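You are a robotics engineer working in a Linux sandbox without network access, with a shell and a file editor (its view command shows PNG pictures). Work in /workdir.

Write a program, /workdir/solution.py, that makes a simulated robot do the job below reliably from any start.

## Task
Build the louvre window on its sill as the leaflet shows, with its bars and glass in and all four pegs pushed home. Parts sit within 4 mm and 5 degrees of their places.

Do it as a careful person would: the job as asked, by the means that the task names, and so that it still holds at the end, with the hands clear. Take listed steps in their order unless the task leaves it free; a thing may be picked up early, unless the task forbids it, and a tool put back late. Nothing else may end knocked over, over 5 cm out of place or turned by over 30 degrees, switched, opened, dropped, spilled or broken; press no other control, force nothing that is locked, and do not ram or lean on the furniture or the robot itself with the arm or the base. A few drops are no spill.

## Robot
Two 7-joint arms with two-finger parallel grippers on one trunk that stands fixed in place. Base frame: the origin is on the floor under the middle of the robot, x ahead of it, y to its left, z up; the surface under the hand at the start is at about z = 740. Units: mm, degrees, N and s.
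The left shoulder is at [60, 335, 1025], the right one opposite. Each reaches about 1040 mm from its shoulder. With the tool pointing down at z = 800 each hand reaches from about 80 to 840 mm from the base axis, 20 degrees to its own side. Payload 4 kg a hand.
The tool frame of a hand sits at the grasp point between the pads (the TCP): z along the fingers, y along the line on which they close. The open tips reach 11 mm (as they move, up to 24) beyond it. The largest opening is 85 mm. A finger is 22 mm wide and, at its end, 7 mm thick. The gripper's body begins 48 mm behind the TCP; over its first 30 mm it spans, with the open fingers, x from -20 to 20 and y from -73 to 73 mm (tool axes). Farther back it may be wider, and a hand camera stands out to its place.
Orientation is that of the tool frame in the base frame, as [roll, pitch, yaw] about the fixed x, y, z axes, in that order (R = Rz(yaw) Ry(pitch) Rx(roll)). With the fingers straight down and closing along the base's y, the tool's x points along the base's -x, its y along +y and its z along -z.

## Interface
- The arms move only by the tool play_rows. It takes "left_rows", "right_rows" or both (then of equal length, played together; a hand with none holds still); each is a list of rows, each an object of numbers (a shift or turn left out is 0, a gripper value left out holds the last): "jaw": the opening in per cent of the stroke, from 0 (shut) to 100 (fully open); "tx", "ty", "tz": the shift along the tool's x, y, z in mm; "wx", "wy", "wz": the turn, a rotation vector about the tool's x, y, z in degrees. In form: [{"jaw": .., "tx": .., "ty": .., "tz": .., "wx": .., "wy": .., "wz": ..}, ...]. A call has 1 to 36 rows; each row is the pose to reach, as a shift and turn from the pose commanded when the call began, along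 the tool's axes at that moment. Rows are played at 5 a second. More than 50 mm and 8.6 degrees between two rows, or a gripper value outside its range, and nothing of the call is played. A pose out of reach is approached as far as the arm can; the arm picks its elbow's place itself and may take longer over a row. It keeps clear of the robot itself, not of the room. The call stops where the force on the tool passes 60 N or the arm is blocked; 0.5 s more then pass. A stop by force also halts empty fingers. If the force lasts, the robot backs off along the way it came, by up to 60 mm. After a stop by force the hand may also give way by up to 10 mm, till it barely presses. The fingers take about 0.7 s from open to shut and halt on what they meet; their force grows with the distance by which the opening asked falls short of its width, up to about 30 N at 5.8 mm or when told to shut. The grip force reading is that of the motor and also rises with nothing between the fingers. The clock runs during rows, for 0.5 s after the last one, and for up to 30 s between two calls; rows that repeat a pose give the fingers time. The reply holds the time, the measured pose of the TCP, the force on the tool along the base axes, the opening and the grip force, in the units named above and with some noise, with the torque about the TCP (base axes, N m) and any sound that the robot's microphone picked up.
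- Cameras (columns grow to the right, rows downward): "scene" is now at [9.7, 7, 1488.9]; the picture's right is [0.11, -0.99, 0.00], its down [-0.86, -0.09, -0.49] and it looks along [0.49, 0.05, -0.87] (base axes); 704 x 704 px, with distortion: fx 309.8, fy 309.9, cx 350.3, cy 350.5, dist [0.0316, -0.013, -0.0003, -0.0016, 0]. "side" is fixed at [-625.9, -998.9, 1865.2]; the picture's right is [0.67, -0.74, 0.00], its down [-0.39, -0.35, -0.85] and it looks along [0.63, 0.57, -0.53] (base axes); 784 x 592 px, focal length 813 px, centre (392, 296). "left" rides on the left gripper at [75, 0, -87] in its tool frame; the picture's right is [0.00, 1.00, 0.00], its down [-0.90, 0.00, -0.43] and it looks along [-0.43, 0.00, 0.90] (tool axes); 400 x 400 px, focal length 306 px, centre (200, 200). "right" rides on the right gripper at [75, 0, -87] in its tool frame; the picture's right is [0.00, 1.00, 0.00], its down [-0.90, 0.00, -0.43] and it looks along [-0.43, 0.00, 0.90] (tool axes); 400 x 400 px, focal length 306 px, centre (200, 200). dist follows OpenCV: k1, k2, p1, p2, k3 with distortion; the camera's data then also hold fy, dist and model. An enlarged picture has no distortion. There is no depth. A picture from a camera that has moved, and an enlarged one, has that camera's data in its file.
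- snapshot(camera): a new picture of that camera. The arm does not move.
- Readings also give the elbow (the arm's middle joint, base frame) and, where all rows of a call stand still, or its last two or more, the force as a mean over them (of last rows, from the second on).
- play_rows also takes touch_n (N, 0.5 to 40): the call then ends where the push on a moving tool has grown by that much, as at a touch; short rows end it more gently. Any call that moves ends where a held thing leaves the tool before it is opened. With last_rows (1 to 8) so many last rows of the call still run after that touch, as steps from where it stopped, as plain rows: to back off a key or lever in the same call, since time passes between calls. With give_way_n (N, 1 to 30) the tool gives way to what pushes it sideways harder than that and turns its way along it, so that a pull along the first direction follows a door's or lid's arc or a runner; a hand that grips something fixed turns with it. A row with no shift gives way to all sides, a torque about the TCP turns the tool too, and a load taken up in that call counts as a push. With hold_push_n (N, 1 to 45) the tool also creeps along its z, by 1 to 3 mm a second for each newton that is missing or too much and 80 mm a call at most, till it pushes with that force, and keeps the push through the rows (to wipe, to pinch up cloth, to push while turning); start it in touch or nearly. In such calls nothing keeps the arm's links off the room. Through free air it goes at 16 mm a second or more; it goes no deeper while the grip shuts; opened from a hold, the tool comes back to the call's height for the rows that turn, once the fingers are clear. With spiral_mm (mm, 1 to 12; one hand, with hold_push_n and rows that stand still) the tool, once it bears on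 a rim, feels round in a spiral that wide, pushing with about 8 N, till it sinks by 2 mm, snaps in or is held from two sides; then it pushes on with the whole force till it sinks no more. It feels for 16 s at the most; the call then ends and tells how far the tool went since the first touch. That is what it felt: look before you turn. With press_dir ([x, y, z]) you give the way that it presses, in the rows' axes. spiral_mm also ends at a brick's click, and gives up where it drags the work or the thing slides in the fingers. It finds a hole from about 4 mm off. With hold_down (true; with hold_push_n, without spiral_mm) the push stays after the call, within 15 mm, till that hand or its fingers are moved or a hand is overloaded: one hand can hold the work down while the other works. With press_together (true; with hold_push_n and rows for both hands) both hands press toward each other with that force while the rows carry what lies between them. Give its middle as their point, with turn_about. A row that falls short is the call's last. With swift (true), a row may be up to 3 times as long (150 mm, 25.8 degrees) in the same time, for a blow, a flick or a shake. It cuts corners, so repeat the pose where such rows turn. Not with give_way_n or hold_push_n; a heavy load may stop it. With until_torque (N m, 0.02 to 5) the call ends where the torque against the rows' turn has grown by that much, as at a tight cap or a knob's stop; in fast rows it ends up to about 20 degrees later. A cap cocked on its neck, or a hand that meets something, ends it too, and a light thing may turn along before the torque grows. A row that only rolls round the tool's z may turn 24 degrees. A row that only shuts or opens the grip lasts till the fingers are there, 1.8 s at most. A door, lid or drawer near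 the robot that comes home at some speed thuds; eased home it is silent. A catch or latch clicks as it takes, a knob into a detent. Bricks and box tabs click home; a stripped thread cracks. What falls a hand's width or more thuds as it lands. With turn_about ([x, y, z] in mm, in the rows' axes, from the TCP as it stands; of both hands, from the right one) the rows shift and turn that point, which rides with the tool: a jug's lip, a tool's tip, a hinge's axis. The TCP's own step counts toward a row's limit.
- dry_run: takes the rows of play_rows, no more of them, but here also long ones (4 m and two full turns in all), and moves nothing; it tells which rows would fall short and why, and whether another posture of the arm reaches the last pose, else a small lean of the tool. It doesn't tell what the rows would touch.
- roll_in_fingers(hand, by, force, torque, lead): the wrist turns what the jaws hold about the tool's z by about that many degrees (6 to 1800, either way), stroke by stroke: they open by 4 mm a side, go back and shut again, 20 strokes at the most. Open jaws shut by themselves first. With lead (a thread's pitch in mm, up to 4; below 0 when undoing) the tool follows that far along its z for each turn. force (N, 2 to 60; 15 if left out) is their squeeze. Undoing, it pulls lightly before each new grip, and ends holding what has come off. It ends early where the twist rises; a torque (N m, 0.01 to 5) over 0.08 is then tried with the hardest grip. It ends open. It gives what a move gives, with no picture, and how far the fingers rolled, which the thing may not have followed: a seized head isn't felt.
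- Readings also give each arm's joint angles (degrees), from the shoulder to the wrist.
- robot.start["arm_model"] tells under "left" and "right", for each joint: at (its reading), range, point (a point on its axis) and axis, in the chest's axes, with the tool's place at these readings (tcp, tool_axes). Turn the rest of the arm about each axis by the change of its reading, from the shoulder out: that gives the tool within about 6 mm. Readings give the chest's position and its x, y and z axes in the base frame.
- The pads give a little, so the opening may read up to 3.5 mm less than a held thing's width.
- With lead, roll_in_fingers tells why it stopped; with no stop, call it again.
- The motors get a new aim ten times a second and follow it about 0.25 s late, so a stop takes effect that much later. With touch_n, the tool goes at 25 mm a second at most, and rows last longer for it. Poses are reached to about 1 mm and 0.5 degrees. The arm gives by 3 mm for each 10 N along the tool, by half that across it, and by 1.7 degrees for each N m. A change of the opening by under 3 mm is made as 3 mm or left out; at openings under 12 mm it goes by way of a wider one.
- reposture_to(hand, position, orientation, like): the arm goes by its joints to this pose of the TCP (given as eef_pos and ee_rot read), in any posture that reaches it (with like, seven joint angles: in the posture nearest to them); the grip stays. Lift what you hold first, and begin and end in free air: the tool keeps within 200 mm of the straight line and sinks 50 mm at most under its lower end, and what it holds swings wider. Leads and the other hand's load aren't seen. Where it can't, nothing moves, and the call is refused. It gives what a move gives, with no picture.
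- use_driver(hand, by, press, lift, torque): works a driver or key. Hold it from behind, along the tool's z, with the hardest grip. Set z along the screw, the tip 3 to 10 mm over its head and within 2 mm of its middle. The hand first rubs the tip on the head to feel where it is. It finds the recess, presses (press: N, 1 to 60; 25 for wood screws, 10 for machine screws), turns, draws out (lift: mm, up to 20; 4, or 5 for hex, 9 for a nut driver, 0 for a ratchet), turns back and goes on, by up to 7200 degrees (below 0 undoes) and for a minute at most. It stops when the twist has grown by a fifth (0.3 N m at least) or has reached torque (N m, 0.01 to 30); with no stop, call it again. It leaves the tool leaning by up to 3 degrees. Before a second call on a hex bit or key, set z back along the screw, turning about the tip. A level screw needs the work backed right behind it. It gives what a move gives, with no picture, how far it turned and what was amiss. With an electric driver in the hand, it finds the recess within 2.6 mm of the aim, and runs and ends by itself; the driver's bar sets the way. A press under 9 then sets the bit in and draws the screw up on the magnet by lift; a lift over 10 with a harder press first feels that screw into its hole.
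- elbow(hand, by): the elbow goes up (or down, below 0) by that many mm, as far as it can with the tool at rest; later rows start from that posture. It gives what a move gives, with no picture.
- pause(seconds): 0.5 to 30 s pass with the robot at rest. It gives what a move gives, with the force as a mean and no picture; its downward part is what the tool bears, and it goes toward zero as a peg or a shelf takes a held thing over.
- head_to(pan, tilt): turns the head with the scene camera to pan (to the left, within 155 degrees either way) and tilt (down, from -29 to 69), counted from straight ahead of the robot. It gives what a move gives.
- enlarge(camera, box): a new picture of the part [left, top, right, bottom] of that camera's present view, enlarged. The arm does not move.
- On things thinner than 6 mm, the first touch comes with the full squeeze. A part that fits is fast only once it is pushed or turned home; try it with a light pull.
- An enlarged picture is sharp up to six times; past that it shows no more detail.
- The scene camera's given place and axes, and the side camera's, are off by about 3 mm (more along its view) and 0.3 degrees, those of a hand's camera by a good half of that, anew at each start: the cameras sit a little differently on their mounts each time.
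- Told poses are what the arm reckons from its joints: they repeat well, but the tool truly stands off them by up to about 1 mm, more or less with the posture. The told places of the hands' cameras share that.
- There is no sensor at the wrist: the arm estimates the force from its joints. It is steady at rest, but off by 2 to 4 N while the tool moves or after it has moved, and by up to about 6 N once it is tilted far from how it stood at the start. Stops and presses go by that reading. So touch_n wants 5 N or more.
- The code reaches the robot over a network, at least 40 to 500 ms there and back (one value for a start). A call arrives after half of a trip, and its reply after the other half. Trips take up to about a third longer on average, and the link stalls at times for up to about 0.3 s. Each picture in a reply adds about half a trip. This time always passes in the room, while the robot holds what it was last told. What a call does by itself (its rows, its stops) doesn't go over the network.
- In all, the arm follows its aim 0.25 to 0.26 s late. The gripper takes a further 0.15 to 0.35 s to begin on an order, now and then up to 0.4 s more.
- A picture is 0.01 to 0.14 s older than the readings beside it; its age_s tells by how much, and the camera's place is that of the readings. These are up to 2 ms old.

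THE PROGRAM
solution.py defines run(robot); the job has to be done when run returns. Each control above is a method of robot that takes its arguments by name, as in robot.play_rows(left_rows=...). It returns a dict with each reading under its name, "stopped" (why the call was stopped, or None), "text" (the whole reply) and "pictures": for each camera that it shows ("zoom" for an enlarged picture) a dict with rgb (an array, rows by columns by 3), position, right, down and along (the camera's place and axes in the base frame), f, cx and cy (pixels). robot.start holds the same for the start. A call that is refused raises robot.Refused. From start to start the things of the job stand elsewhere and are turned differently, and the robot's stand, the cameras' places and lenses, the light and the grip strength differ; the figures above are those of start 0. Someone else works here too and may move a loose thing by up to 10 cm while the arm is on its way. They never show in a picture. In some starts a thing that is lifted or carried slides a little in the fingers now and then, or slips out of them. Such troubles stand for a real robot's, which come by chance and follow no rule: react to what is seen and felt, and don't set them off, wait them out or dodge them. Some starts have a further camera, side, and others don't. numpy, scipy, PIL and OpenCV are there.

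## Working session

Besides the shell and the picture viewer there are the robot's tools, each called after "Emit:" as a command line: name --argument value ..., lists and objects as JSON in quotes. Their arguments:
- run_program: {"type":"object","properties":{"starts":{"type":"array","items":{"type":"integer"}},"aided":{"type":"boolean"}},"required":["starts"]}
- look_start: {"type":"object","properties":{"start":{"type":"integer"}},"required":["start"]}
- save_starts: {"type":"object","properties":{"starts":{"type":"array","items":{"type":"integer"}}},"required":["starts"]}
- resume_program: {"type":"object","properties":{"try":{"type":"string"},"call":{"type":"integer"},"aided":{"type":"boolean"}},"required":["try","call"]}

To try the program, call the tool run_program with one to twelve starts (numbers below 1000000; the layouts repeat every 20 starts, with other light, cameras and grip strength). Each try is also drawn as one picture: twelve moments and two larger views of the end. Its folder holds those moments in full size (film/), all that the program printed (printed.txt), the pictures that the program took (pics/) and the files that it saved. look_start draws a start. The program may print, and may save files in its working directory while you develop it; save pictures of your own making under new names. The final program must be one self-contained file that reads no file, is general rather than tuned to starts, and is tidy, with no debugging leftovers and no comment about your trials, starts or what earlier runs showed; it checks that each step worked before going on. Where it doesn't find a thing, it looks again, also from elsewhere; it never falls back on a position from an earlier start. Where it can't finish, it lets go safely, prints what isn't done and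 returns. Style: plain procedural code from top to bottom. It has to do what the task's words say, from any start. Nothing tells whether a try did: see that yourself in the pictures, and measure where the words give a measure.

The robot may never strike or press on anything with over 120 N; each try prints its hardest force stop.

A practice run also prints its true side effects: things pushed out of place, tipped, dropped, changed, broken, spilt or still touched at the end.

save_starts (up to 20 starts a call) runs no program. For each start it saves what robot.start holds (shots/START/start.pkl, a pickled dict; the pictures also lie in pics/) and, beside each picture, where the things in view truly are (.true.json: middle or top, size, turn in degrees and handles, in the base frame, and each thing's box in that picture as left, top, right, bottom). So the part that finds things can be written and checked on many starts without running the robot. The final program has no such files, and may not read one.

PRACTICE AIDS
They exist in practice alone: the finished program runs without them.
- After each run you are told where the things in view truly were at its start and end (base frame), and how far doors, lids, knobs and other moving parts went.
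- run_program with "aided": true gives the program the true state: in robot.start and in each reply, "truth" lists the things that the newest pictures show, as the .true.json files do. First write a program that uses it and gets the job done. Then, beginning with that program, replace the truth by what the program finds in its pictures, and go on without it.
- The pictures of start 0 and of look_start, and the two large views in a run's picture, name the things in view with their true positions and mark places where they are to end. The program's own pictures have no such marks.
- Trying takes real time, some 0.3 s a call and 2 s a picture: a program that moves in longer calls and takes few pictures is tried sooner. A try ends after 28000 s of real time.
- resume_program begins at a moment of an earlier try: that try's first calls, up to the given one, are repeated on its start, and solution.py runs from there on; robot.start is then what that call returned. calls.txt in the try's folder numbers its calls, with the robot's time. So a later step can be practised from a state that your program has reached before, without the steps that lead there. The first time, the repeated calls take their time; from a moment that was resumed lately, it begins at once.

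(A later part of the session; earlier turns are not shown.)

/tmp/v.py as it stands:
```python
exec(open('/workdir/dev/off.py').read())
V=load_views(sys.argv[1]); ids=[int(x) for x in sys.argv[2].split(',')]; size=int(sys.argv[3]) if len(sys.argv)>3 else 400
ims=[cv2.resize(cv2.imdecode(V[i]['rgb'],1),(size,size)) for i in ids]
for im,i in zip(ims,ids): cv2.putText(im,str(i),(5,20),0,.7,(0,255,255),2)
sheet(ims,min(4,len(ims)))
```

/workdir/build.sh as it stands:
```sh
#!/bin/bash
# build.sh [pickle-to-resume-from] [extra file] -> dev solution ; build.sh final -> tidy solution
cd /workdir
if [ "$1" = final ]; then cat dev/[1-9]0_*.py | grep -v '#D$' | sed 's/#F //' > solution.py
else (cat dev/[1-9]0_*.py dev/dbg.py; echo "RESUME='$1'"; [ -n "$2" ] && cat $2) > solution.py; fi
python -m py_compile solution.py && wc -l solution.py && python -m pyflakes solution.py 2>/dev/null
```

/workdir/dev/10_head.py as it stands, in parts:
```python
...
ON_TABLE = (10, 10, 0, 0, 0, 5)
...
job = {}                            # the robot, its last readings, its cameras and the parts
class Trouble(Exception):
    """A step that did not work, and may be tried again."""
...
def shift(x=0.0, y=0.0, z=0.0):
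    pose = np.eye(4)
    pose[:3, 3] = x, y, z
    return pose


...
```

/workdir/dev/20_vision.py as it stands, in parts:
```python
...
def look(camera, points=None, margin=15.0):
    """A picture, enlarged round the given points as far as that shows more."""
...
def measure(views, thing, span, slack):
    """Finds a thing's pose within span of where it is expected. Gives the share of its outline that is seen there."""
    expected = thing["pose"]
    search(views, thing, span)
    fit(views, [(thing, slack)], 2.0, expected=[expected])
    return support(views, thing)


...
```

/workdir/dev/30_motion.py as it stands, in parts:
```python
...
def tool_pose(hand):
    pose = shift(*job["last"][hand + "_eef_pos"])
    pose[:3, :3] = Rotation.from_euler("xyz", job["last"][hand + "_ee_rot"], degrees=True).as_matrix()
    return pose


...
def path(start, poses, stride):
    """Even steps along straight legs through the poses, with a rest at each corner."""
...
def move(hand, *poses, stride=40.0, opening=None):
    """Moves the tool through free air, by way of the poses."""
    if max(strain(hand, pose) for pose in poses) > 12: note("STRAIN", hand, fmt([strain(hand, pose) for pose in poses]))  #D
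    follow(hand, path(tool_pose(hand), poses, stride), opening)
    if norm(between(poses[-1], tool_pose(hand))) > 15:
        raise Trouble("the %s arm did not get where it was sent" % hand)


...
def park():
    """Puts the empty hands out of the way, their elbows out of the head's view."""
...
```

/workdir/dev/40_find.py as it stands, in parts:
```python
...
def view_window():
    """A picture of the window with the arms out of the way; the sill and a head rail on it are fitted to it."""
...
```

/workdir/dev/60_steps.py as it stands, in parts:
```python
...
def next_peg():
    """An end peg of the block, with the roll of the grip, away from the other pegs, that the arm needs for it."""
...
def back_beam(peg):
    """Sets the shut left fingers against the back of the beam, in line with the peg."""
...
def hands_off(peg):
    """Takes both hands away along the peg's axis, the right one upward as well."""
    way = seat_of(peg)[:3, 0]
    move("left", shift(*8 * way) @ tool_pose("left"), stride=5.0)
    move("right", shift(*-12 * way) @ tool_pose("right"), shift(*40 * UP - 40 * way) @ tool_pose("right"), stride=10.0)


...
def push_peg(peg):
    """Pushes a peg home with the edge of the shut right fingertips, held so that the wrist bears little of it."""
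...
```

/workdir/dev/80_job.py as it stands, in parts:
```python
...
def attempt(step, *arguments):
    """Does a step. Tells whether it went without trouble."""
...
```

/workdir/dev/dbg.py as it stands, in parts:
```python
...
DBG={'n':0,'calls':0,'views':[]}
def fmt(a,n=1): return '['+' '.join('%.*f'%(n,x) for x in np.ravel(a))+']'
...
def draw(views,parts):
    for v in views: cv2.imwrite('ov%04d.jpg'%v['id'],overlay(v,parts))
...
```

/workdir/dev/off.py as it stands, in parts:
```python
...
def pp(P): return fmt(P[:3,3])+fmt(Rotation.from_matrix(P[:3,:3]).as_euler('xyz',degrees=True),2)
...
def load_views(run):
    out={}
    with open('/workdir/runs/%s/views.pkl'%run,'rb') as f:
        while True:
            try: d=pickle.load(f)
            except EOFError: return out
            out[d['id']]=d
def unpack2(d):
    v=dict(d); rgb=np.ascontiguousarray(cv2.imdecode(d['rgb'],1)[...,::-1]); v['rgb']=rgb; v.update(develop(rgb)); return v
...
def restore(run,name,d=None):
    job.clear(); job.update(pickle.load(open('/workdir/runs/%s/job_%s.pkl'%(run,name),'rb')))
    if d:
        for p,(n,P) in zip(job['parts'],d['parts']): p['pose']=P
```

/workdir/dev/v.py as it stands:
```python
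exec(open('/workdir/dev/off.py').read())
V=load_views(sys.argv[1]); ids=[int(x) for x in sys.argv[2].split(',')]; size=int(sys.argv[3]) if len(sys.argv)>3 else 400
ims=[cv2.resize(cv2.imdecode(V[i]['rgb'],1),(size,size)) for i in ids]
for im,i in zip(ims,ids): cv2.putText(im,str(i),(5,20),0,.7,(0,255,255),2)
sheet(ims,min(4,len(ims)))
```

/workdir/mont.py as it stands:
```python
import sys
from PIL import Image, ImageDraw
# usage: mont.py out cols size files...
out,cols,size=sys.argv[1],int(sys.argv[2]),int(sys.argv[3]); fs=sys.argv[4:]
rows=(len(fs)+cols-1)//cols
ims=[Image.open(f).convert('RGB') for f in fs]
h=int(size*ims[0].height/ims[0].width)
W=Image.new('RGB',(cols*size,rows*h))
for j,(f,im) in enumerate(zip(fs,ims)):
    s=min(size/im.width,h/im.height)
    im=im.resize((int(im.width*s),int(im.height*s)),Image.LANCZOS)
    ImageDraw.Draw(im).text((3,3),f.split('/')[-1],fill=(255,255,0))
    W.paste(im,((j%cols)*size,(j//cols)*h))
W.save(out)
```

```bash
cd /workdir; cat > ff.sh <<'EOF'
#!/bin/bash
# ff.sh run from to [width]
awk -v a=$2 -v b=$3 '$1+0>=a && $1+0<=b' /workdir/runs/$1/log.txt | grep -v '^left\|^right\|^chest\|^head' | grep -v "> play_rows ('l'.*('r'.*) $" | cut -c1-${4:-150}
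EOF
chmod +x ff.sh; ./ff.sh 050_start80 550 580;./ff.sh 050_start80 584 680 | grep 'hunt\|recog' | head -8;  ./ff.sh 050_start81 460 560 | grep -v 'hunt'; python mont.py /tmp/a.png 4 480 runs/050_start86/ov0367.jpg runs/050_start80/ov0578.jpg runs/050_start81/ov0497.jpg runs/050_start81/ov0515.jpg
```

```text
551 spot peg block [551] [616.5 -375.3 777.0][0.00 -0.00 -25.39] [0.1 -0.4 -0.0 0.0 0.0 -0.2] 0.95
553    > play_rows ('r', '[582.0 -340.8 805.9]', '[-3.0 0.1 7.5]', 22.0) stopped in row 7 (right hand): TOUCH
558 spot peg block [558] [616.7 -375.4 777.0][0.00 -0.00 -25.29] [0.2 0.0 -0.0 0.0 -0.0 0.1] 0.95
560    > play_rows ('r', '[582.5 -340.6 805.9]', '[-0.2 0.1 0.5]', 22.0) stopped in row 7 (right hand): TOUCH
565 spot peg block [565] [616.5 -375.2 777.0][0.00 -0.00 -25.40] [-0.3 0.0 -0.0 0.0 0.0 -0.1] 0.94
567    > play_rows ('r', '[581.6 -340.1 805.7]', '[-1.3 0.6 1.2]', 22.0) stopped in row 7 (right hand): TOUCH
572 spot peg block [572] [616.4 -375.3 777.0][0.00 -0.00 -25.43] [-0.0 -0.1 -0.0 0.0 0.0 -0.0] 0.95
574    > play_rows ('r', '[581.6 -339.5 805.8]', '[-0.5 1.5 1.3]', 22.0) stopped in row 7 (right hand): TOUCH
577 TROUBLE cannot get hold of the peg
577 time_s: 1062.9
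577 ==== SAVE trouble577 call 577
590 hunt [584, 586, 588, 590] [592.1 -347.0 770.2][63.82 -78.75 62.08] 0.29
598 hunt [592, 594, 596, 598] [588.9 -341.9 785.7][-168.64 76.77 -108.44] 0.32
598 hunt [592, 594, 596, 598] [588.1 -346.3 768.0][26.84 -56.91 145.81] 0.37
598 recognise [592.5 -342.9 789.6][-7.95 -78.18 68.12] [0.60 0.69 0.48 0.38] [0.36 0.73 0.85 0.48]
606 hunt [600, 602, 604, 606] [589.8 -344.7 772.6][-118.74 77.52 -116.20] 0.33
606 hunt [600, 602, 604, 606] [598.0 -342.2 770.2][1.00 0.51 -114.92] 0.40
606 recognise [591.5 -343.9 782.0][-66.73 -77.70 69.31] [0.62 0.73 0.45 0.35] [0.42 0.72 0.83 0.62]
614 hunt [608, 610, 612, 614] [584.1 -343.4 776.8][96.13 75.78 -43.10] 0.27
461 spot head rail [461] [526.2 307.9 812.0][-0.00 -0.00 -90.06] [0.1 -0.1 -0.0 -0.0 -0.0 -0.0] 0.99
462 spot head rail [462] [526.2 308.0 812.0][-0.00 -0.00 -90.06] [-0.1 0.1 -0.0 -0.0 -0.0 0.0] 1.00
464 spot head rail [464] [525.2 308.2 812.0][-0.00 -0.00 -89.95] [-0.3 -1.0 -0.0 -0.0 0.0 0.1] 0.96
466 grip head rail [1.4 0.6 1.5] [-25.0, 57.2, -51.8, 86.3, 41.0, 70.3, 144.6]
467    > play_rows ('l', '[525.0 297.4 809.8]', '[-2.5 -26.6 4.4]', 58.0) 
468 SHORT left [-1.2 8.4 2.8 -2.8 -0.2 -0.9] [-25.3, 53.6, -53.6, 83.8, 38.1, 75.9, 146.5] 0
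472 sight [471, 472] [1.8 -8.2 -7.2 0.9 1.7 2.7] held [0.62 0.49 0.77 0.39] [0.44 0.85] anchors [0.00 0.87 0.00 0.37 0.00 0.78] ['[-0.3 -0.0 -0.1]', '
475 sight [474, 475] [-0.2 -2.8 2.1 0.9 -1.2 -1.3] held [0.95] [0.78 0.98] anchors [0.00 0.89 0.00 0.43 0.00 0.80] ['[0.0 0.0 -0.0]', '[-0.1 -0.4 0.3]
478 sight [477, 478] [0.2 -0.3 -0.0 0.3 -0.4 -0.4] held [0.95] [0.80 0.98] anchors [0.00 0.87 0.00 0.38 0.00 0.82] ['[0.0 -0.0 0.0]', '[-0.1 -0.4 0.4]
481 lined [-0.57 0.94 0.84] [-0.08 0.22 0.07] [0.0, 31.5, -38.6, 71.4, 10.1, 74.9, 49.5]
481 in [-0.36 1.03 12.84 -0.08 0.22 0.07] [1.3 -0.5 -2.0]
482 in [-0.23 0.54 -2.06 0.42 0.02 0.02] [1.8 -0.1 4.5]
483    > play_rows ('l', '[535.9 78.9 1033.2]', '[-2.0 -0.3 7.7]', 58.0) 
484    > play_rows ('l', '[537.5 79.0 1033.5]', '[-3.6 -1.6 8.0]', 58.0) 
485    > play_rows ('l', '[537.7 79.1 1033.5]', '[-3.7 -2.7 10.8]', 58.0) 
485 in [-0.28 -0.88 19.34 -0.08 0.41 -0.07] [-3.7 -2.7 10.8]
486    > play_rows ('l', '[537.7 79.2 1033.0]', '[-1.8 0.8 0.6]', 58.0) stopped in row 4 (left hand): TOUCH
487 in [0.45 -0.62 18.84 -0.28 0.41 -0.37] [-1.2 0.7 -2.0]
488    > play_rows ('l', '[537.8 78.7 1035.1]', '[0.1 0.0 -2.9]', 58.0) stopped in row 5 (left hand): TOUCH
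491    > play_rows ('l', '[538.2 78.2 1037.3]', '[2.1 -2.9 -10.5]', 58.0) 
492    > play_rows ('l', '[537.4 78.8 1041.4]', '[-0.5 2.2 -3.2]', 58.0) stopped in row 5 (left hand): TOUCH
496 TROUBLE the head rail rests on a bar
496 time_s: 887.2
496 ==== SAVE trouble496 call 496
501 spot sill [501] [564.0 90.5 780.0][0.00 0.00 4.73] [-1.2 9.0 0.0 0.0 0.0 -0.7] 0.88
501 ==== SAVE head_rail1_1 call 501
503    > play_rows ('l', '[525.4 309.6 803.9]', '[2.5 1.1 2.3]', 58.0) stopped in row 9 (left hand): TOUCH
508 spot head rail [508] [507.0 306.3 812.0][0.00 0.00 -91.13] [3.0 -18.2 -0.0 0.0 0.0 -1.4] 0.37
510 spot head rail [510] [528.4 322.6 812.0][-0.00 0.00 -90.22] [-13.1 3.3 -0.0 -0.0 0.0 -0.5] 0.41
512 spot head rail [512] [507.1 322.0 812.0][-0.00 0.00 -90.20] [-12.7 -17.9 -0.0 -0.0 0.0 -0.5] 0.40
514 spot head rail [514] [515.6 318.4 812.0][-0.00 -0.00 -90.17] [-9.0 -9.5 -0.0 -0.0 -0.0 -0.4] 0.28
514 TROUBLE cannot find the head rail
514 time_s: 914.2
514 ==== SAVE trouble514 call 514
519 spot sill [519] [564.2 89.8 780.0][0.00 0.00 4.70] [0.2 -0.6 0.0 0.0 0.0 -0.0] 0.89
519 inspect head rail 519 [-4.7 0.5 -1.1 -0.0 0.2 0.1] [0.46 0.43] 0.06
520 spot sill [520] [564.2 89.8 780.0][0.00 0.00 4.66] [-0.0 -0.0 0.0 -0.0 0.0 -0.0] 0.87
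520 inspect head rail 520 [-4.7 2.4 -1.1 0.0 0.1 0.1] [0.49 0.46] 0.06
520 ==== SAVE head_rail1_2 call 520
535 recognise [522.1 322.0 787.6][-6.02 -0.81 179.85] [0.31 0.31 0.37 0.26 0.22 0.36 0.31 0.31] [0.45 0.34 0.19 0.51]
543 recognise [530.7 324.9 783.1][129.78 -0.62 179.86] [0.25 0.26 0.32 0.30 0.29 0.28 0.34 0.34] [0.61 0.37 0.22 0.18]
544 reposture left [-29.1, 13.9, -24.6, 67.2, 6.0, 100.3, 156.0] [143.0, 382.9, 1434.0]
545     -> [-49.7, 20.3, -60.1, 66.7, 17.8, 102.2, 145.0] [145.2, 443.0, 1420.9] [450.2 409.6 1180.2][-179.80 0.00 -149.90]
560 recognise [520.4 326.8 781.4][15.16 0.10 -179.90] [0.27 0.30 0.27 0.31 0.33 0.35 0.32 0.31] [0.40 0.56 0.22 0.28]
```

View /tmp/a.png

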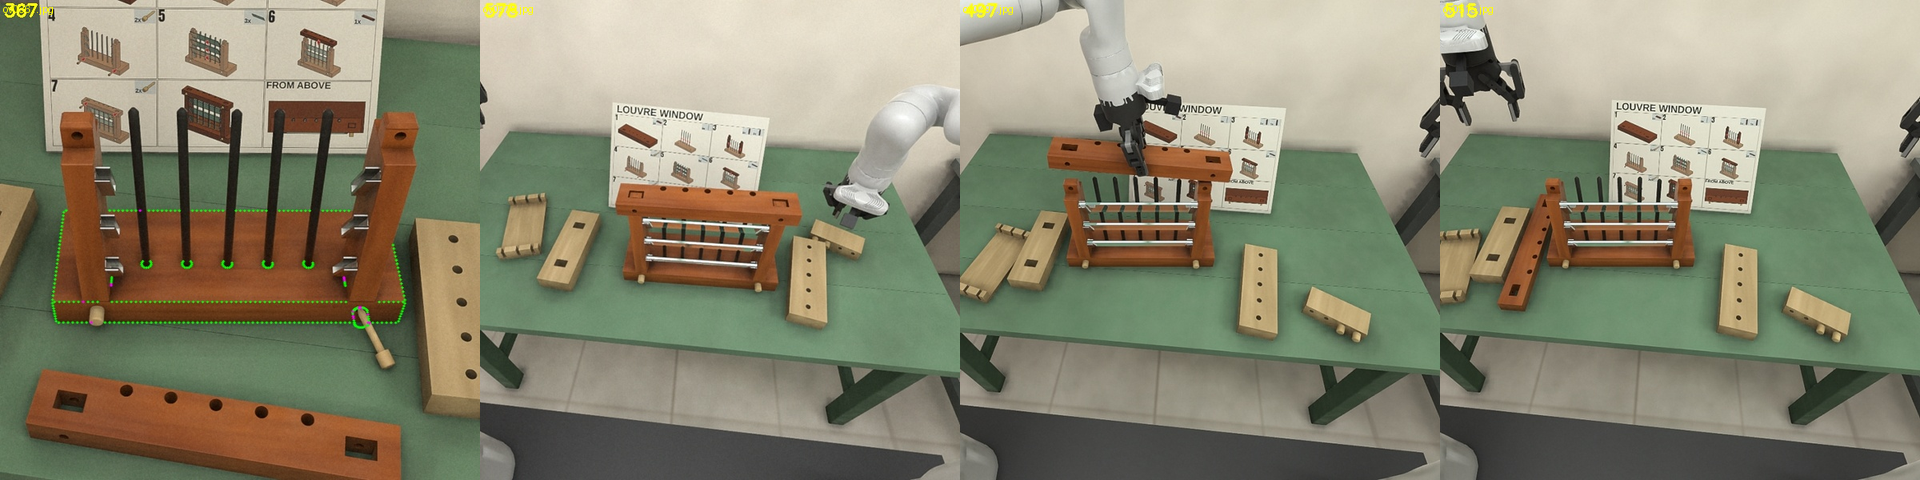

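```bash
cd /workdir; sed -n 460,468p runs/050_start81/calls.txt; python dev/v.py 050_start81 462,464,471,472 480; cp /tmp/a.png /tmp/b.png
```

```text
460 829.2 s play_rows
461 829.2 s enlarge
462 830.3 s enlarge
463 834.6 s play_rows
464 834.6 s enlarge
465 836.2 s play_rows
466 839.0 s play_rows
467 841.1 s play_rows
468 842.4 s play_rows
```

View /tmp/b.png

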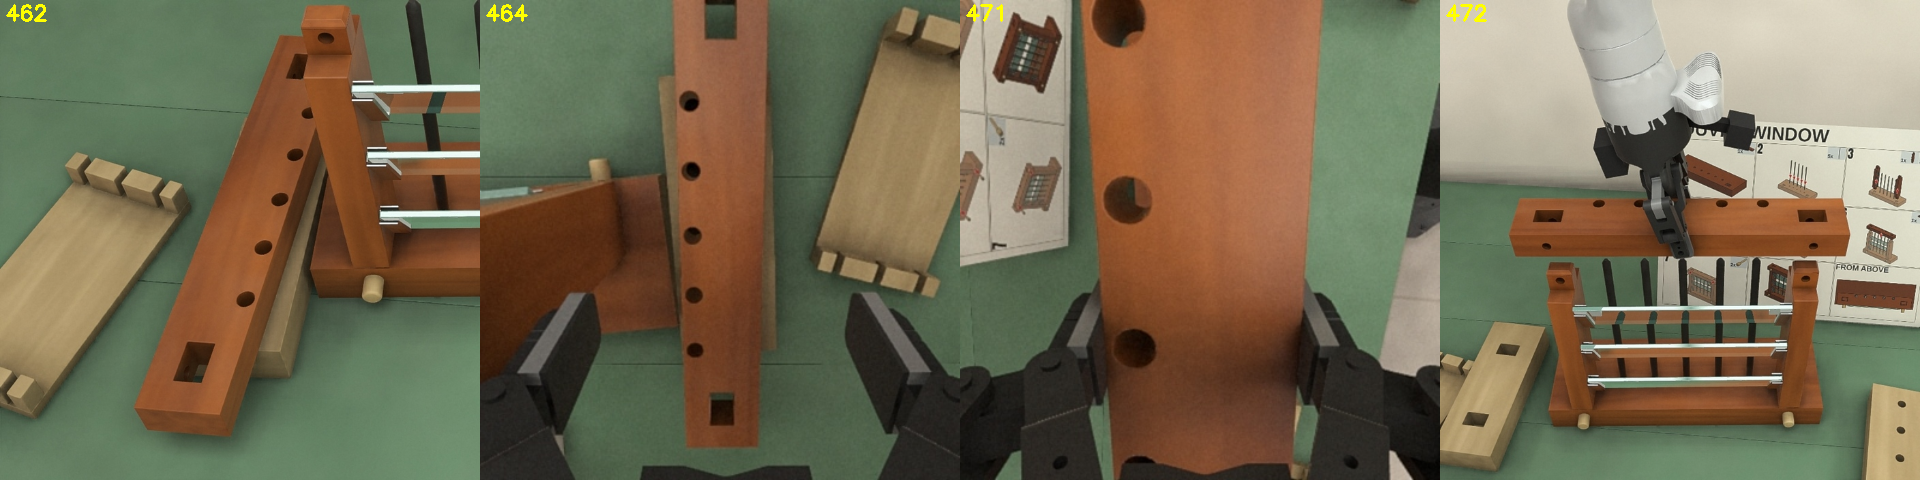

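```bash
cd /workdir; for s in 80 81; do grep 'spot \(jamb\|bar\|peg\|rack\)' runs/050_start$s/log.txt | sed 's/rack of glass/glass rack/' | awk '{split($6,a,"["); k=$3; if ((a[2]-x[k])^2+($7-y[k])^2>16) print $1,$3,$6,$7,$10,$NF; x[k]=a[2]; y[k]=$7}'; echo; done; python dev/v.py 050_start80 232,239,267,392 480; cp /tmp/a.png /tmp/c.png
```

```text
8 bar [498.2 -212.0 3.33] 0.89
10 peg [618.7 -375.9 -25.08] 0.90
12 jamb [524.9 322.2 -5.27] 0.88
33 glass [588.0 475.6 14.77] 0.98
140 jamb [521.2 317.2 -5.22] 1.00

8 bar [463.1 -199.3 -8.53] 0.90
10 peg [418.8 -366.7 -26.32] 0.92
12 jamb [532.6 314.8 3.33] 0.85
33 glass [480.9 461.7 -14.41] 0.96
36 bar [454.2 -201.7 -8.88] 0.98
143 jamb [523.8 309.7 2.98] 0.99
200 peg [409.7 -369.4 -26.80] 0.98
```

View /tmp/c.png

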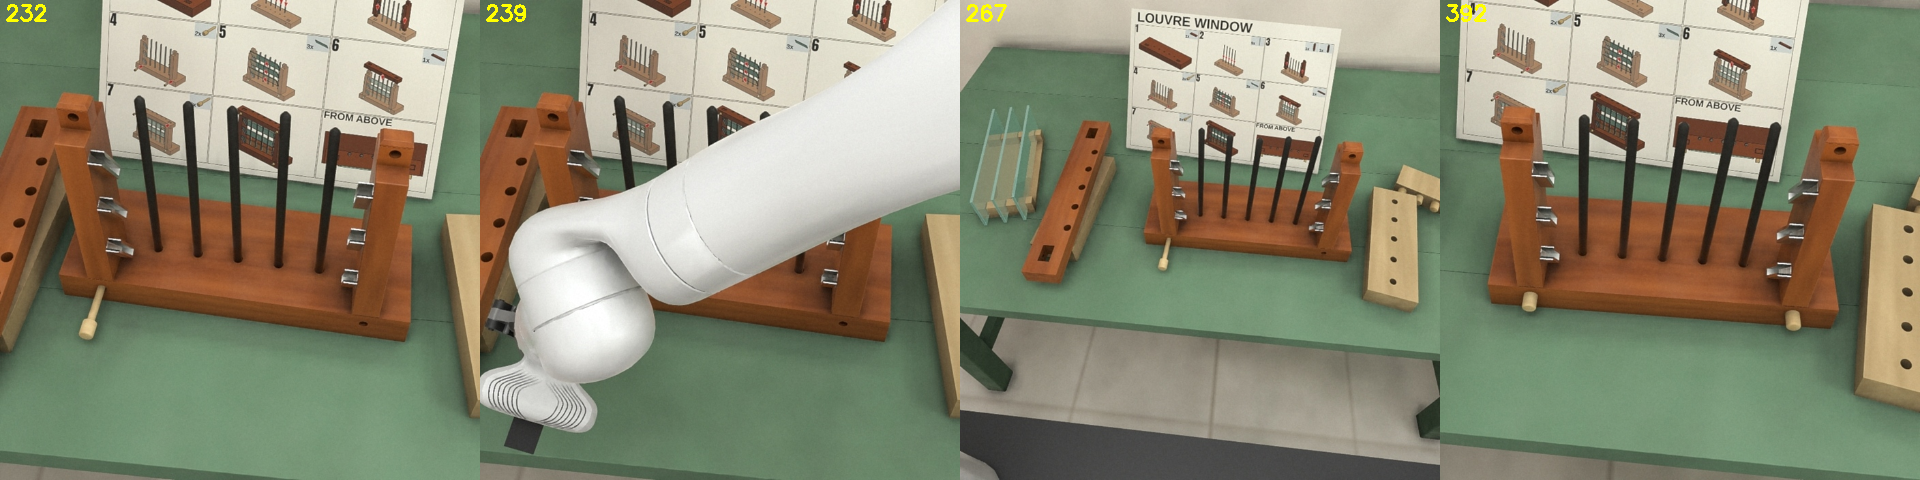

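```bash
cd /workdir; cat > dev/t30.py <<'EOF'
exec(open('/workdir/dev/off.py').read())
run=sys.argv[1]; V=load_views(run); restore(run,'bar1_0'); thing=job[sys.argv[2]]; p0=thing['pose']
for p in job['parts']: p['holder']=None
for i in map(int,sys.argv[3].split(',')):
    d=V[i]
    for p,(n,P) in zip(job['parts'],d['parts']): p['pose']=P
    v=unpack2(d); s=measure([v],thing,(120,120,0,0,0,30),ON_TABLE); print(i,d['camera'],pp(thing['pose']),'%.2f'%s)
EOF
python dev/t30.py 050_start80 rack 267,392,551,578;  python dev/t30.py 050_start81 stand 462,472,497,515; ./ff.sh 050_start80 312 392 260 | grep -v ' press ' | head -40; grep 'play_rows' runs/050_start81/log.txt | awk '$1==467' | cut -c1-300
```

```text
267 scene [486.1 -276.7 780.0][-0.00 0.00 -11.02] 0.91
392 scene [486.1 -276.4 780.0][-0.00 0.00 -10.83] 0.90
551 right [505.5 -280.1 780.0][-0.00 0.00 -10.91] 0.62
578 scene [486.1 -276.3 780.0][-0.00 0.00 -10.86] 0.88
462 scene [477.3 311.3 780.0][0.00 0.00 -0.22] 0.47
472 scene [525.0 349.1 780.0][0.00 0.00 -3.46] 0.90
497 scene [524.8 348.9 780.0][0.00 0.00 -3.53] 0.72
515 scene [537.4 402.1 780.0][0.00 0.00 -0.82] 0.88
312 spot head rail [312] [522.2 318.1 812.0][-0.00 -0.00 -89.91] [0.1 0.1 -0.0 -0.0 -0.0 -0.0] 0.91
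313 spot head rail [313] [522.1 318.2 812.0][-0.00 -0.00 -89.91] [-0.1 -0.1 -0.0 -0.0 -0.0 0.0] 0.98
315 spot peg block [315] [616.6 -374.9 777.0][0.00 -0.00 -25.17] [0.4 -0.0 -0.0 -0.0 -0.0 0.1] 0.95
317 grip peg [-0.3 0.3 1.0] [-20.9, 45.6, -30.2, 106.5, 58.3, 32.1, 105.3]
318 aside [0.0 0.0 0.0] roll 0
321 check 321 0.74 314 0.97
324 check 324 0.80 250 0.97
327 backed [13.3 -1.0 -2.2] [1.2 0.5 -0.3] [23.9, 65.5, -30.0, 54.7, 14.7, 52.2, 47.7] [411.1, 181.0, 1201.9]
330 sight [329, 330] [-0.6 0.5 -0.1 -0.0 0.1 -0.0] held [0.99] [0.99 0.00] anchors [0.97 0.94] ['[-0.1 0.4 -0.3]', '[0.0 -0.1 0.1]']
333 lined [0.04 -0.81 0.37] [-0.07 0.21 0.03] [15.4, 35.6, -27.4, 132.2, 81.8, 24.3, 64.4]
333 in [-34.96 -0.83 0.55 -0.07 0.21 0.03] [-0.4 -0.7 -0.7]
334    > play_rows ('r', '[393.8 -152.6 777.2]', '[-1.9 -0.2 -0.9]', 14.3) stopped in row 10 (right hand): TOUCH
335 in [-21.86 0.06 -0.15 0.02 0.21 -0.24] [-0.8 0.0 -1.6]
342 eased 5.5 of 0.0 [1.8 0.6 0.1 7.1 -0.5 -0.9] [1.0 -0.1 0.1 0.4 1.6 -1.0] [13.3, 36.7, -27.5, 129.4, 79.1, 24.5, 69.9]
348 spot sill [348] [517.9 -13.7 780.0][-0.00 0.00 0.08] [0.7 0.0 -0.0 -0.0 0.0 0.4] 0.95
348 inspect peg 348 [-37.7 0.6 0.3 0.0 0.0 -0.7] [0.58 1.00] 0.87
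349 spot sill [349] [518.0 -13.7 780.0][-0.00 0.00 0.09] [0.0 -0.0 -0.0 -0.0 0.0 0.0] 0.94
349 inspect peg 349 [-37.7 0.5 0.3 0.0 0.0 -0.3] [0.51 0.99] 0.88
349 ==== SAVE peg2_1 call 349
350 spot head rail [350] [522.2 318.1 812.0][-0.00 -0.00 -89.92] [0.1 0.1 -0.0 -0.0 -0.0 -0.0] 0.91
351 spot head rail [351] [522.1 318.2 812.0][-0.00 -0.00 -89.91] [-0.1 -0.1 -0.0 -0.0 -0.0 0.0] 0.98
353 check 353 0.79 304 0.96
356 check 356 0.77 252 0.96
359 backed [13.5 -0.6 -2.7] [1.7 -0.5 -0.5] [24.2, 65.4, -28.8, 54.6, 13.4, 52.1, 48.2] [410.0, 179.0, 1203.1]
386    > play_rows ('l', '[593.6 -147.0 785.4]', '[0.1 -0.9 0.3]', 0.0) ('r', '[425.5 -155.2 776.2]', '[0.2 0.0 0.7]', 0.0) stopped in row 12 (right hand): the arm was blocked
390 reposture right [-165.0, -15.5, -136.3, 67.2, -10.9, 101.3, 175.7] [167.9, -284.3, 1429.1]
391     -> [-50.2, 20.5, -61.2, 66.9, 18.3, 102.1, 144.8] [144.0, -445.1, 1421.0] [449.7 -409.7 1180.2][180.00 0.20 150.20]
392 spot sill [392] [517.0 -15.9 780.0][-0.00 0.00 0.72] [-1.0 -2.2 -0.0 -0.0 0.0 0.6] 0.91
392 inspect peg 392 [0.7 -0.3 0.1 -0.0 0.0 0.1] [0.93 0.09 0.09 0.29 0.28 0.50 0.70] 0.90
392 ==== SAVE glass_blade1_0 call 392
467    > play_rows ('l', '[525.0 297.4 809.8]', '[-2.5 -26.6 4.4]', 58.0) 
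```

```bash
cd /workdir; cat > dev/hook1.py <<'EOF'
_c2=call
def call(control,**kw):
    r=_c2(control,**kw)
    v=look('scene',[(300,-400,740),(800,500,1100)]); draw([v],[])
    t=[t for t in DBG.get('truth',[]) if t['name']=='window sill']
    print(DBG['calls'],[k for k in kw],[(x['centre'],x['yaw']) for x in t],fmt(r['left_eef_pos']),fmt(r['left_force']),fmt(r['right_force']))
    return r
def build():
    peg=next_peg(); push_peg(peg); hands_off(peg); park()
EOF
./build.sh /workdir/runs/050_start80/job_peg1_1.pkl dev/hook1.py; for d in runs/0[2-5]*; do grep -H 'spot \(head\|jamb\|bar\|peg\|rack\|sill\)' $d/log.txt 2>/dev/null| python3 -c "
import sys,re
last={}
for l in sys.stdin:
    m=re.match(r'runs/(\S+)/log.txt:(\d+) spot (.*?) \[[\d, ]+\] \[(\S+) (\S+) (\S+)\]\[\S+ \S+ (\S+)\].* (\S+)$',l)
    if not m or float(m[8])<0.8: continue
    k=(m[3],m[6]); p=[float(m[i]) for i in(4,5,7)]
    if k in last and (p[0]-last[k][0])**2+(p[1]-last[k][1])**2>(200 if last[k][3]<34 else 50): print(m[1],last[k][3],m[2],m[3],[round(a-b) for a,b in zip(p,last[k])],[round(a) for a in last[k][:3]])
    last[k]=p+[int(m[2])]
"; done | head -50
```

```text
1909 solution.py
026_start44 178 232 peg block [0, -38, -1] [636, -290, 1]
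026_start46 160 191 sill [-26, 10, 3] [593, 38, -3]
026_start47 210 254 sill [-29, 7, 11] [586, 48, -2]
026_start51 166 218 peg block [-2, -10, 1] [509, -346, -22]
035_start40 171 182 head rail [-58, 1, -3] [393, 64, 0]
035_start41 168 179 head rail [-41, 1, -12] [443, 63, 11]
035_start41 292 307 sill [-34, 5, 2] [604, 60, -3]
035_start41 313 324 head rail [-33, 0, 1] [402, 64, -2]
035_start45 174 185 head rail [-48, 0, 0] [374, 47, 0]
035_start47 231 263 sill [-30, 8, 12] [586, 48, -2]
035_start49 165 176 head rail [-47, -1, 13] [409, 56, -12]
035_start50 167 178 head rail [-12, 3, -24] [403, 61, 6]
035_start52 170 181 head rail [-40, -1, -2] [381, 45, 2]
035_start52 184 339 peg block [-9, -19, 0] [621, -350, -23]
035_start53 168 179 head rail [10, 0, -8] [383, 66, 8]
035_start54 165 176 head rail [-42, 0, 4] [389, 41, -4]
035_start56 166 177 head rail [-54, -10, 9] [414, 42, 1]
038_start59 178 193 jamb stand [-5, -20, 11] [501, 310, -1]
038_start70 240 295 jamb stand [2, 16, 7] [463, 305, -2]
038_start70 298 309 head rail [2, 16, 1] [462, 305, -91]
039_start44 181 199 peg block [0, -38, -1] [636, -290, 2]
039_start48 241 259 rack of glass [-5, 5, 0] [537, 446, 8]
040_start79 258 293 sill [-12, 5, 5] [582, 58, -5]
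043_start66 313 347 sill [-31, 4, 11] [593, 40, -3]
045_start71 202 286 peg block [-1, -12, -1] [510, -344, -23]
050_start80 232 267 sill [-16, -76, 3] [533, 62, -3]
050_start81 230 265 sill [-9, 8, -3] [602, 59, -2]
050_start81 265 299 sill [-27, 12, 10] [593, 68, -5]
050_start81 455 501 sill [-2, 9, -1] [566, 82, 5]
050_start86 329 365 sill [-30, 4, 11] [595, 39, -3]
050_start92 200 283 peg block [-1, -19, 1] [621, -349, -23]
```

Emit:
resume_program --try "050_start80" --call 232 --aided true

```text
start 80: the program ran to its end; ended at 518 s after 78 calls; force stops 0; side effects: none; picture: runs/051_start80/film.png
truly, at the start (base frame, mm): window sill middle [533.0, 62.0, 760.0], turned -93.0 degrees; left jamb middle [460.0, 317.0, 885.0], turned -95.0 degrees; right jamb middle [581.0, 319.0, 885.0], turned -95.0 degrees; burglar bar middle [413.0, -220.0, 875.0], turned -87.0 degrees; burglar bar middle [456.0, -213.0, 875.0], turned -87.0 degrees; burglar bar middle [497.0, -215.0, 875.0], turned -87.0 degrees; burglar bar middle [539.0, -208.0, 875.0], turned -87.0 degrees; burglar bar middle [581.0, -210.0, 875.0], turned -87.0 degrees; glass blade middle [579.0, 511.0, 788.0], turned 15.0 degrees; glass blade middle [589.0, 476.0, 788.0], turned 15.0 degrees; glass blade middle [598.0, 441.0, 788.0], turned 15.0 degrees; head rail middle [393.0, 63.0, 756.0], turned -90.0 degrees; frame peg middle [627.0, -328.0, 763.0], turned -115.0 degrees; frame peg middle [613.0, -356.0, 763.0], turned -115.0 degrees; frame peg middle [600.0, -385.0, 763.0], turned -115.0 degrees; frame peg middle [586.0, -414.0, 763.0], turned -115.0 degrees
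truly, at the end (base frame, mm): window sill middle [534.0, 62.0, 760.0], turned -93.0 degrees; left jamb middle [508.0, 196.0, 885.0], turned -93.0 degrees; right jamb middle [493.0, -69.0, 885.0], turned -93.0 degrees; burglar bar middle [526.0, 150.0, 877.0], turned -79.0 degrees; burglar bar middle [523.0, 107.0, 877.0], turned -81.0 degrees; burglar bar middle [524.0, 65.0, 877.0], turned -82.0 degrees; burglar bar middle [522.0, 19.0, 877.0], turned -85.0 degrees; burglar bar middle [513.0, -25.0, 877.0], turned -84.0 degrees; glass blade middle [579.0, 511.0, 788.0], turned 15.0 degrees; glass blade middle [589.0, 476.0, 788.0], turned 15.0 degrees; glass blade middle [598.0, 441.0, 788.0], turned 15.0 degrees; head rail middle [522.0, 318.0, 796.0], turned -180.0 degrees; frame peg middle [627.0, -328.0, 763.0], turned -115.0 degrees; frame peg middle [613.0, -357.0, 763.0], turned -115.0 degrees; frame peg middle [600.0, -385.0, 763.0], turned -116.0 degrees; frame peg middle [497.0, 203.0, 766.0], turned -94.0 degrees
1.8] [-15.2 -1.2 0.3]
38 ['left_rows', 'right_rows'] [([534.0, 62.0, 760.0], -94.0)] [616.8 195.9 786.1] [13.0 -0.5 -2.9] [-16.0 -1.2 -0.1]
40 ['left_rows', 'right_rows'] [([534.0, 62.0, 760.0], -94.0)] [616.8 195.9 786.1] [14.5 -0.6 -2.0] [-18.4 -1.2 0.3]
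42 ['left_rows', 'right_rows'] [([534.0, 62.0, 760.0], -94.0)] [616.8 195.9 786.1] [18.1 -0.8 -3.0] [-22.2 -0.8 0.3]
44 ['left_rows', 'right_rows'] [([534.0, 62.0, 760.0], -94.0)] [616.7 195.9 786.2] [18.6 -1.5 -2.6] [-18.4 -1.6 -2.1]
46 ['left_rows', 'right_rows'] [([534.0, 62.0, 760.0], -94.0)] [616.7 195.9 786.2] [22.9 -1.9 -4.1] [-22.1 -1.0 -2.7]
48 ['left_rows', 'right_rows'] [([534.0, 62.0, 760.0], -94.0)] [616.5 196.0 786.3] [24.0 -1.9 -3.2] [-22.8 -0.6 -2.1]
50 ['left_rows', 'right_rows'] [([534.0, 62.0, 760.0], -94.0)] [616.5 196.0 786.3] [25.5 -1.9 -2.4] [-25.2 0.4 -2.3]
52 ['left_rows', 'right_rows'] [([534.0, 62.0, 760.0], -93.0)] [616.2 196.1 786.3] [25.9 -1.5 -1.0] [-24.0 0.0 -2.6]
54 ['left_rows', 'right_rows'] [([534.0, 62.0, 760.0], -93.0)] [616.2 196.1 786.4] [28.0 -1.9 -2.0] [-26.8 0.3 -1.9]
56 ['left_rows', 'right_rows'] [([534.0, 62.0, 760.0], -93.0)] [616.2 196.1 786.4] [27.1 -0.5 -0.3] [-29.0 1.8 -2.0]
58 ['left_rows', 'right_rows'] [([534.0, 62.0, 760.0], -93.0)] [616.2 196.1 786.4] [28.8 -0.4 -0.9] [-28.4 2.2 -2.6]
60 ['left_rows', 'right_rows'] [([534.0, 62.0, 760.0], -93.0)] [616.2 196.2 786.4] [29.7 -0.2 0.4] [-28.0 1.9 -1.5]
62 ['left_rows', 'right_rows'] [([534.0, 62.0, 760.0], -93.0)] [616.1 196.2 786.4] [29.6 -0.2 0.5] [-29.4 2.2 -1.1]
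64 ['left_rows', 'right_rows'] [([534.0, 62.0, 760.0], -93.0)] [616.1 196.2 786.4] [31.6 -0.3 -0.2] [-33.4 -0.6 -0.1]
66 ['left_rows', 'right_rows'] [([534.0, 62.0, 760.0], -93.0)] [616.1 196.2 786.4] [31.7 -0.2 -0.3] [-37.0 -0.9 -0.1]
68 ['left_rows', 'right_rows'] [([534.0, 62.0, 760.0], -93.0)] [615.7 196.5 786.3] [31.7 -1.8 0.0] [-32.3 -2.8 1.4]
70 ['left_rows', 'right_rows'] [([534.0, 62.0, 760.0], -93.0)] [616.0 196.4 785.8] [2.7 -0.2 -1.6] [-2.2 -1.9 -0.6]
72 ['left_rows'] [([534.0, 62.0, 760.0], -93.0)] [622.1 195.8 786.1] [0.5 -0.2 0.0] [-2.2 -1.9 -0.5]
74 ['right_rows'] [([534.0, 62.0, 760.0], -93.0)] [622.2 195.8 786.2] [0.4 -0.2 0.1] [0.7 -1.4 0.0]
76 ['left_rows'] [([534.0, 62.0, 760.0], -93.0)] [448.9 410.0 1179.4] [-0.2 -0.1 0.4] [0.1 -1.2 0.8]
78 ['right_rows'] [([534.0, 62.0, 760.0], -93.0)] [449.0 409.9 1179.5] [-0.3 0.6 -0.2] [0.9 0.2 0.2]
Not in place: head rail, glass blade, glass blade, glass blade, peg, peg, peg, peg.
```

```bash
cd /workdir; cat > dev/hook1.py <<'EOF'
_p2=play
def play(hand,start,steps,opening=None,**kw):
    if hand=='right': return _p2(hand,start,steps,opening,**kw)
    for i in range(0,len(steps),2):
        ok=_p2(hand,tool_pose(hand),path(tool_pose(hand),steps[i:i+1],45.)[:-2]+steps[i:i+2],opening,**kw); r=job['last']
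        v=look('scene',[(300,-400,740),(800,500,1200)]); draw([v],[])
        t=[t for t in DBG.get('truth',[]) if t['name']=='window sill']
        print(DBG['calls'],[(x['centre'][:2],x['yaw']) for x in t],pp(tool_pose(hand)),fmt(r['left_force'],0),fmt(r['left_elbow'],0))
    return ok
def press(*a): raise Trouble('x')
def build():
    peg=next_peg(); attempt(push_peg,peg)
EOF
./build.sh /workdir/runs/050_start86/job_peg2_1.pkl dev/hook1.py; ./ff.sh 050_start86 300 340 | grep 'check\|backed'
```

```text
1912 solution.py
303 check 303 0.83 340 0.98
306 check 306 0.79 221 0.98
309 backed [12.0 -1.0 -1.8] [-0.9 -0.1 2.0] [13.0, 71.4, -36.7, 47.4, 10.9, 55.4, 64.6] [449.0, 246.9, 1163.1]
333 check 333 0.81 321 0.95
336 check 336 0.75 218 0.97
339 backed [11.6 -1.6 -2.0] [-0.7 -0.9 1.9] [13.4, 71.5, -36.0, 46.5, 10.2, 56.1, 64.5] [448.0, 243.9, 1161.9]
```

Emit:
resume_program --try "050_start86" --call 329 --aided true

```text
start 86: the program ran to its end; ended at 698 s after 51 calls; force stops 0; side effects: vent sill is still touched; picture: runs/052_start86/film.png
truly, at the start (base frame, mm): window sill middle [592.0, 39.0, 760.0], turned -92.0 degrees; left jamb middle [459.0, 322.0, 885.0], turned -93.0 degrees; right jamb middle [580.0, 328.0, 885.0], turned -93.0 degrees; burglar bar middle [455.0, -211.0, 875.0], turned -89.0 degrees; burglar bar middle [497.0, -204.0, 875.0], turned -89.0 degrees; burglar bar middle [539.0, -209.0, 875.0], turned -89.0 degrees; burglar bar middle [581.0, -202.0, 875.0], turned -89.0 degrees; burglar bar middle [622.0, -207.0, 875.0], turned -89.0 degrees; glass blade middle [518.0, 525.0, 788.0], turned 22.0 degrees; glass blade middle [531.0, 491.0, 788.0], turned 22.0 degrees; glass blade middle [544.0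, 458.0, 788.0], turned 22.0 degrees; head rail middle [371.0, 36.0, 756.0], turned -91.0 degrees; frame peg middle [540.0, -300.0, 763.0], turned -95.0 degrees; frame peg middle [537.0, -332.0, 763.0], turned -95.0 degrees; frame peg middle [534.0, -364.0, 763.0], turned -95.0 degrees; frame peg middle [531.0, -396.0, 763.0], turned -95.0 degrees
truly, at the end (base frame, mm): window sill middle [595.0, 40.0, 760.0], turned -93.0 degrees; left jamb middle [568.0, 173.0, 885.0], turned -93.0 degrees; right jamb middle [554.0, -91.0, 885.0], turned -93.0 degrees; burglar bar middle [586.0, 128.0, 877.0], turned -82.0 degrees; burglar bar middle [584.0, 84.0, 877.0], turned -81.0 degrees; burglar bar middle [585.0, 40.0, 877.0], turned -84.0 degrees; burglar bar middle [583.0, -4.0, 877.0], turned -85.0 degrees; burglar bar middle [580.0, -51.0, 877.0], turned -84.0 degrees; glass blade middle [518.0, 525.0, 788.0], turned 22.0 degrees; glass blade middle [531.0, 491.0, 788.0], turned 22.0 degrees; glass blade middle [544.0, 458.0, 788.0], turned 22.0 degrees; head rail middle [371.0, 36.0, 756.0], turned -91.0 degrees; frame peg middle [540.0, -301.0, 763.0], turned -95.0 degrees; frame peg middle [537.0, -333.0, 763.0], turned -96.0 degrees; frame peg middle [500.0, -95.0, 765.0], turned -93.0 degrees; frame peg middle [557.0, 180.0, 765.0], turned -93.0 degrees
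5 [([595.0, 40.0], -93.0)] [450.7 409.6 1180.7][-180.00 -0.10 -149.90] [-1 -1 1] [144 427 1426]
7 [([595.0, 40.0], -93.0)] [482.0 337.7 1166.9][-176.00 -2.20 -142.80] [1 -1 1] [175 423 1419]
9 [([595.0, 40.0], -93.0)] [512.2 264.9 1155.3][-172.00 -5.00 -135.40] [0 -0 1] [206 413 1411]
11 [([595.0, 40.0], -93.0)] [544.1 193.8 1142.5][-168.20 -8.20 -129.10] [-2 -0 1] [239 396 1400]
13 [([595.0, 40.0], -93.0)] [575.8 122.2 1129.2][-165.10 -11.80 -122.40] [-0 -1 2] [271 372 1387]
15 [([595.0, 40.0], -93.0)] [607.0 50.6 1116.9][-162.10 -15.70 -115.40] [-1 -0 1] [297 342 1372]
17 [([595.0, 40.0], -93.0)] [638.9 -22.2 1102.9][-159.90 -19.70 -108.80] [-0 -0 1] [325 300 1351]
19 [([595.0, 40.0], -93.0)] [667.9 -94.4 1089.2][-158.30 -24.50 -102.30] [-2 0 1] [346 253 1324]
21 [([595.0, 40.0], -93.0)] [669.4 -94.1 1091.3][-157.50 -24.50 -102.70] [-2 0 2] [345 255 1326]
24 [([595.0, 40.0], -93.0)] [669.0 -93.3 1011.6][-164.00 -25.80 -99.90] [-1 1 2] [375 260 1295]
26 [([595.0, 40.0], -93.0)] [669.6 -94.6 933.4][-169.90 -26.00 -97.30] [-0 -0 2] [403 253 1257]
28 [([595.0, 40.0], -93.0)] [669.0 -93.8 853.2][-177.00 -27.00 -94.20] [-0 0 2] [432 248 1203]
30 [([595.0, 40.0], -93.0)] [669.0 -94.6 813.1][-179.80 -27.00 -92.90] [-1 -1 2] [444 242 1173]
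32 [([595.0, 40.0], -93.0)] [668.7 -93.3 803.5][-179.90 -26.90 -92.90] [-1 -0 3] [446 242 1169]
34 [([595.0, 40.0], -93.0)] [669.6 -94.8 793.7][-179.80 -26.90 -92.90] [-1 0 2] [447 241 1163]
36 [([595.0, 40.0], -93.0)] [668.4 -93.5 783.4][179.60 -27.00 -92.60] [-2 1 2] [450 241 1156]
38 [([595.0, 40.0], -93.0)] [669.0 -93.6 783.6][-179.80 -26.90 -92.90] [-1 1 1] [449 241 1158]
40 [([595.0, 40.0], -93.0)] [667.5 -93.9 784.3][-179.80 -27.00 -92.90] [-1 1 1] [449 242 1160]
42 [([595.0, 40.0], -93.0)] [665.0 -93.1 783.1][-179.80 -26.90 -92.90] [-0 1 1] [448 244 1162]
44 [([595.0, 40.0], -93.0)] [663.5 -94.4 783.6][179.60 -27.00 -92.60] [-1 0 0] [449 243 1161]
46 [([595.0, 40.0], -93.0)] [662.4 -93.5 783.9][-179.50 -27.50 -93.00] [2 -2 -0] [448 248 1166]
Trouble: x.
Not in place: head rail, glass blade, glass blade, glass blade, peg, peg, peg.
```

```bash
cd /workdir; ls runs/052_start86/film | tail -4; python mont.py /tmp/a.png 3 640 runs/052_start86/ov0021.jpg runs/052_start86/ov0046.jpg $(ls runs/052_start86/film/* | tail -1); cat > dev/hook1.py <<'EOF'
_c2=call
def call(control,**kw):
    r=_c2(control,**kw)
    v=look('scene',[(300,-400,740),(800,500,1200)]); draw([v],[])
    t=[t for t in DBG.get('truth',[]) if t['name']=='window sill']
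    print(DBG['calls'],[k[0] for k in kw],[(x['centre'][:2],x['yaw']) for x in t],fmt(r['left_eef_pos'],0),fmt(r['left_elbow'],0))
    return r
def build():
    peg=next_peg()
    for i in range(4):
        back_beam(peg); move("left", shift(8) @ tool_pose("left"), stride=5.0); view_window()
EOF
./build.sh /workdir/runs/050_start86/job_peg2_1.pkl dev/hook1.py
```

```text
08_355s.png
09_445s.png
10_610s.png
11_698s.png
1911 solution.py
```

Emit:
resume_program --try "050_start86" --call 329 --aided true

```text
start 86: the program ran to its end; ended at 741 s after 56 calls; force stops 0; side effects: none; picture: runs/053_start86/film.png
truly, at the start (base frame, mm): window sill middle [592.0, 39.0, 760.0], turned -92.0 degrees; left jamb middle [459.0, 322.0, 885.0], turned -93.0 degrees; right jamb middle [580.0, 328.0, 885.0], turned -93.0 degrees; burglar bar middle [455.0, -211.0, 875.0], turned -89.0 degrees; burglar bar middle [497.0, -204.0, 875.0], turned -89.0 degrees; burglar bar middle [539.0, -209.0, 875.0], turned -89.0 degrees; burglar bar middle [581.0, -202.0, 875.0], turned -89.0 degrees; burglar bar middle [622.0, -207.0, 875.0], turned -89.0 degrees; glass blade middle [518.0, 525.0, 788.0], turned 22.0 degrees; glass blade middle [531.0, 491.0, 788.0], turned 22.0 degrees; glass blade middle [544.0, 458.0, 788.0], turned 22.0 degrees; head rail middle [371.0, 36.0, 756.0], turned -91.0 degrees; frame peg middle [540.0, -300.0, 763.0], turned -95.0 degrees; frame peg middle [537.0, -332.0, 763.0], turned -95.0 degrees; frame peg middle [534.0, -364.0, 763.0], turned -95.0 degrees; frame peg middle [531.0, -396.0, 763.0], turned -95.0 degrees
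truly, at the end (base frame, mm): window sill middle [595.0, 40.0, 760.0], turned -93.0 degrees; left jamb middle [568.0, 173.0, 885.0], turned -93.0 degrees; right jamb middle [554.0, -91.0, 885.0], turned -93.0 degrees; burglar bar middle [586.0, 128.0, 877.0], turned -82.0 degrees; burglar bar middle [584.0, 84.0, 877.0], turned -81.0 degrees; burglar bar middle [585.0, 40.0, 877.0], turned -84.0 degrees; burglar bar middle [583.0, -4.0, 877.0], turned -85.0 degrees; burglar bar middle [580.0, -51.0, 877.0], turned -84.0 degrees; glass blade middle [518.0, 525.0, 788.0], turned 22.0 degrees; glass blade middle [531.0, 491.0, 788.0], turned 22.0 degrees; glass blade middle [544.0, 458.0, 788.0], turned 22.0 degrees; head rail middle [371.0, 36.0, 756.0], turned -91.0 degrees; frame peg middle [540.0, -301.0, 763.0], turned -95.0 degrees; frame peg middle [537.0, -333.0, 763.0], turned -96.0 degrees; frame peg middle [501.0, -95.0, 765.0], turned -93.0 degrees; frame peg middle [557.0, 180.0, 765.0], turned -93.0 degrees
2 ['l'] [([595.0, 40.0], -93.0)] [667 -95 1089] [346 252 1324]
5 ['l'] [([595.0, 40.0], -93.0)] [670 -94 814] [445 244 1171]
7 ['l', 't'] [([595.0, 40.0], -93.0)] [669 -94 784] [449 241 1159]
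9 ['l', 't'] [([595.0, 40.0], -93.0)] [663 -93 784] [448 244 1163]
11 ['l'] [([595.0, 40.0], -93.0)] [670 -93 784] [450 241 1156]
13 ['l'] [([595.0, 40.0], -93.0)] [449 408 1182] [140 426 1427]
16 ['l'] [([595.0, 40.0], -93.0)] [668 -94 1089] [347 253 1323]
19 ['l'] [([595.0, 40.0], -93.0)] [670 -94 813] [445 243 1171]
21 ['l', 't'] [([595.0, 40.0], -93.0)] [669 -93 784] [450 243 1158]
23 ['l', 't'] [([595.0, 40.0], -93.0)] [662 -94 785] [448 245 1164]
25 ['l'] [([595.0, 40.0], -93.0)] [670 -94 784] [450 242 1156]
27 ['l'] [([595.0, 40.0], -93.0)] [449 410 1181] [141 426 1426]
30 ['l'] [([595.0, 40.0], -93.0)] [670 -93 1089] [348 253 1322]
33 ['l'] [([595.0, 40.0], -93.0)] [669 -95 812] [445 243 1170]
35 ['l', 't'] [([595.0, 40.0], -93.0)] [670 -94 785] [450 242 1156]
37 ['l', 't'] [([595.0, 40.0], -93.0)] [662 -93 784] [449 248 1163]
39 ['l'] [([595.0, 40.0], -93.0)] [669 -94 783] [451 245 1156]
41 ['l'] [([595.0, 40.0], -93.0)] [447 408 1181] [138 424 1428]
44 ['l'] [([595.0, 40.0], -93.0)] [670 -94 1089] [347 254 1323]
47 ['l'] [([595.0, 40.0], -93.0)] [669 -93 814] [445 244 1172]
49 ['l', 't'] [([595.0, 40.0], -93.0)] [669 -94 784] [450 242 1156]
51 ['l', 't'] [([595.0, 40.0], -93.0)] [663 -94 784] [449 245 1163]
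53 ['l'] [([595.0, 40.0], -93.0)] [670 -93 783] [450 242 1155]
55 ['l'] [([595.0, 40.0], -93.0)] [450 411 1179] [142 430 1425]
Not in place: head rail, glass blade, glass blade, glass blade, peg, peg, peg.
```

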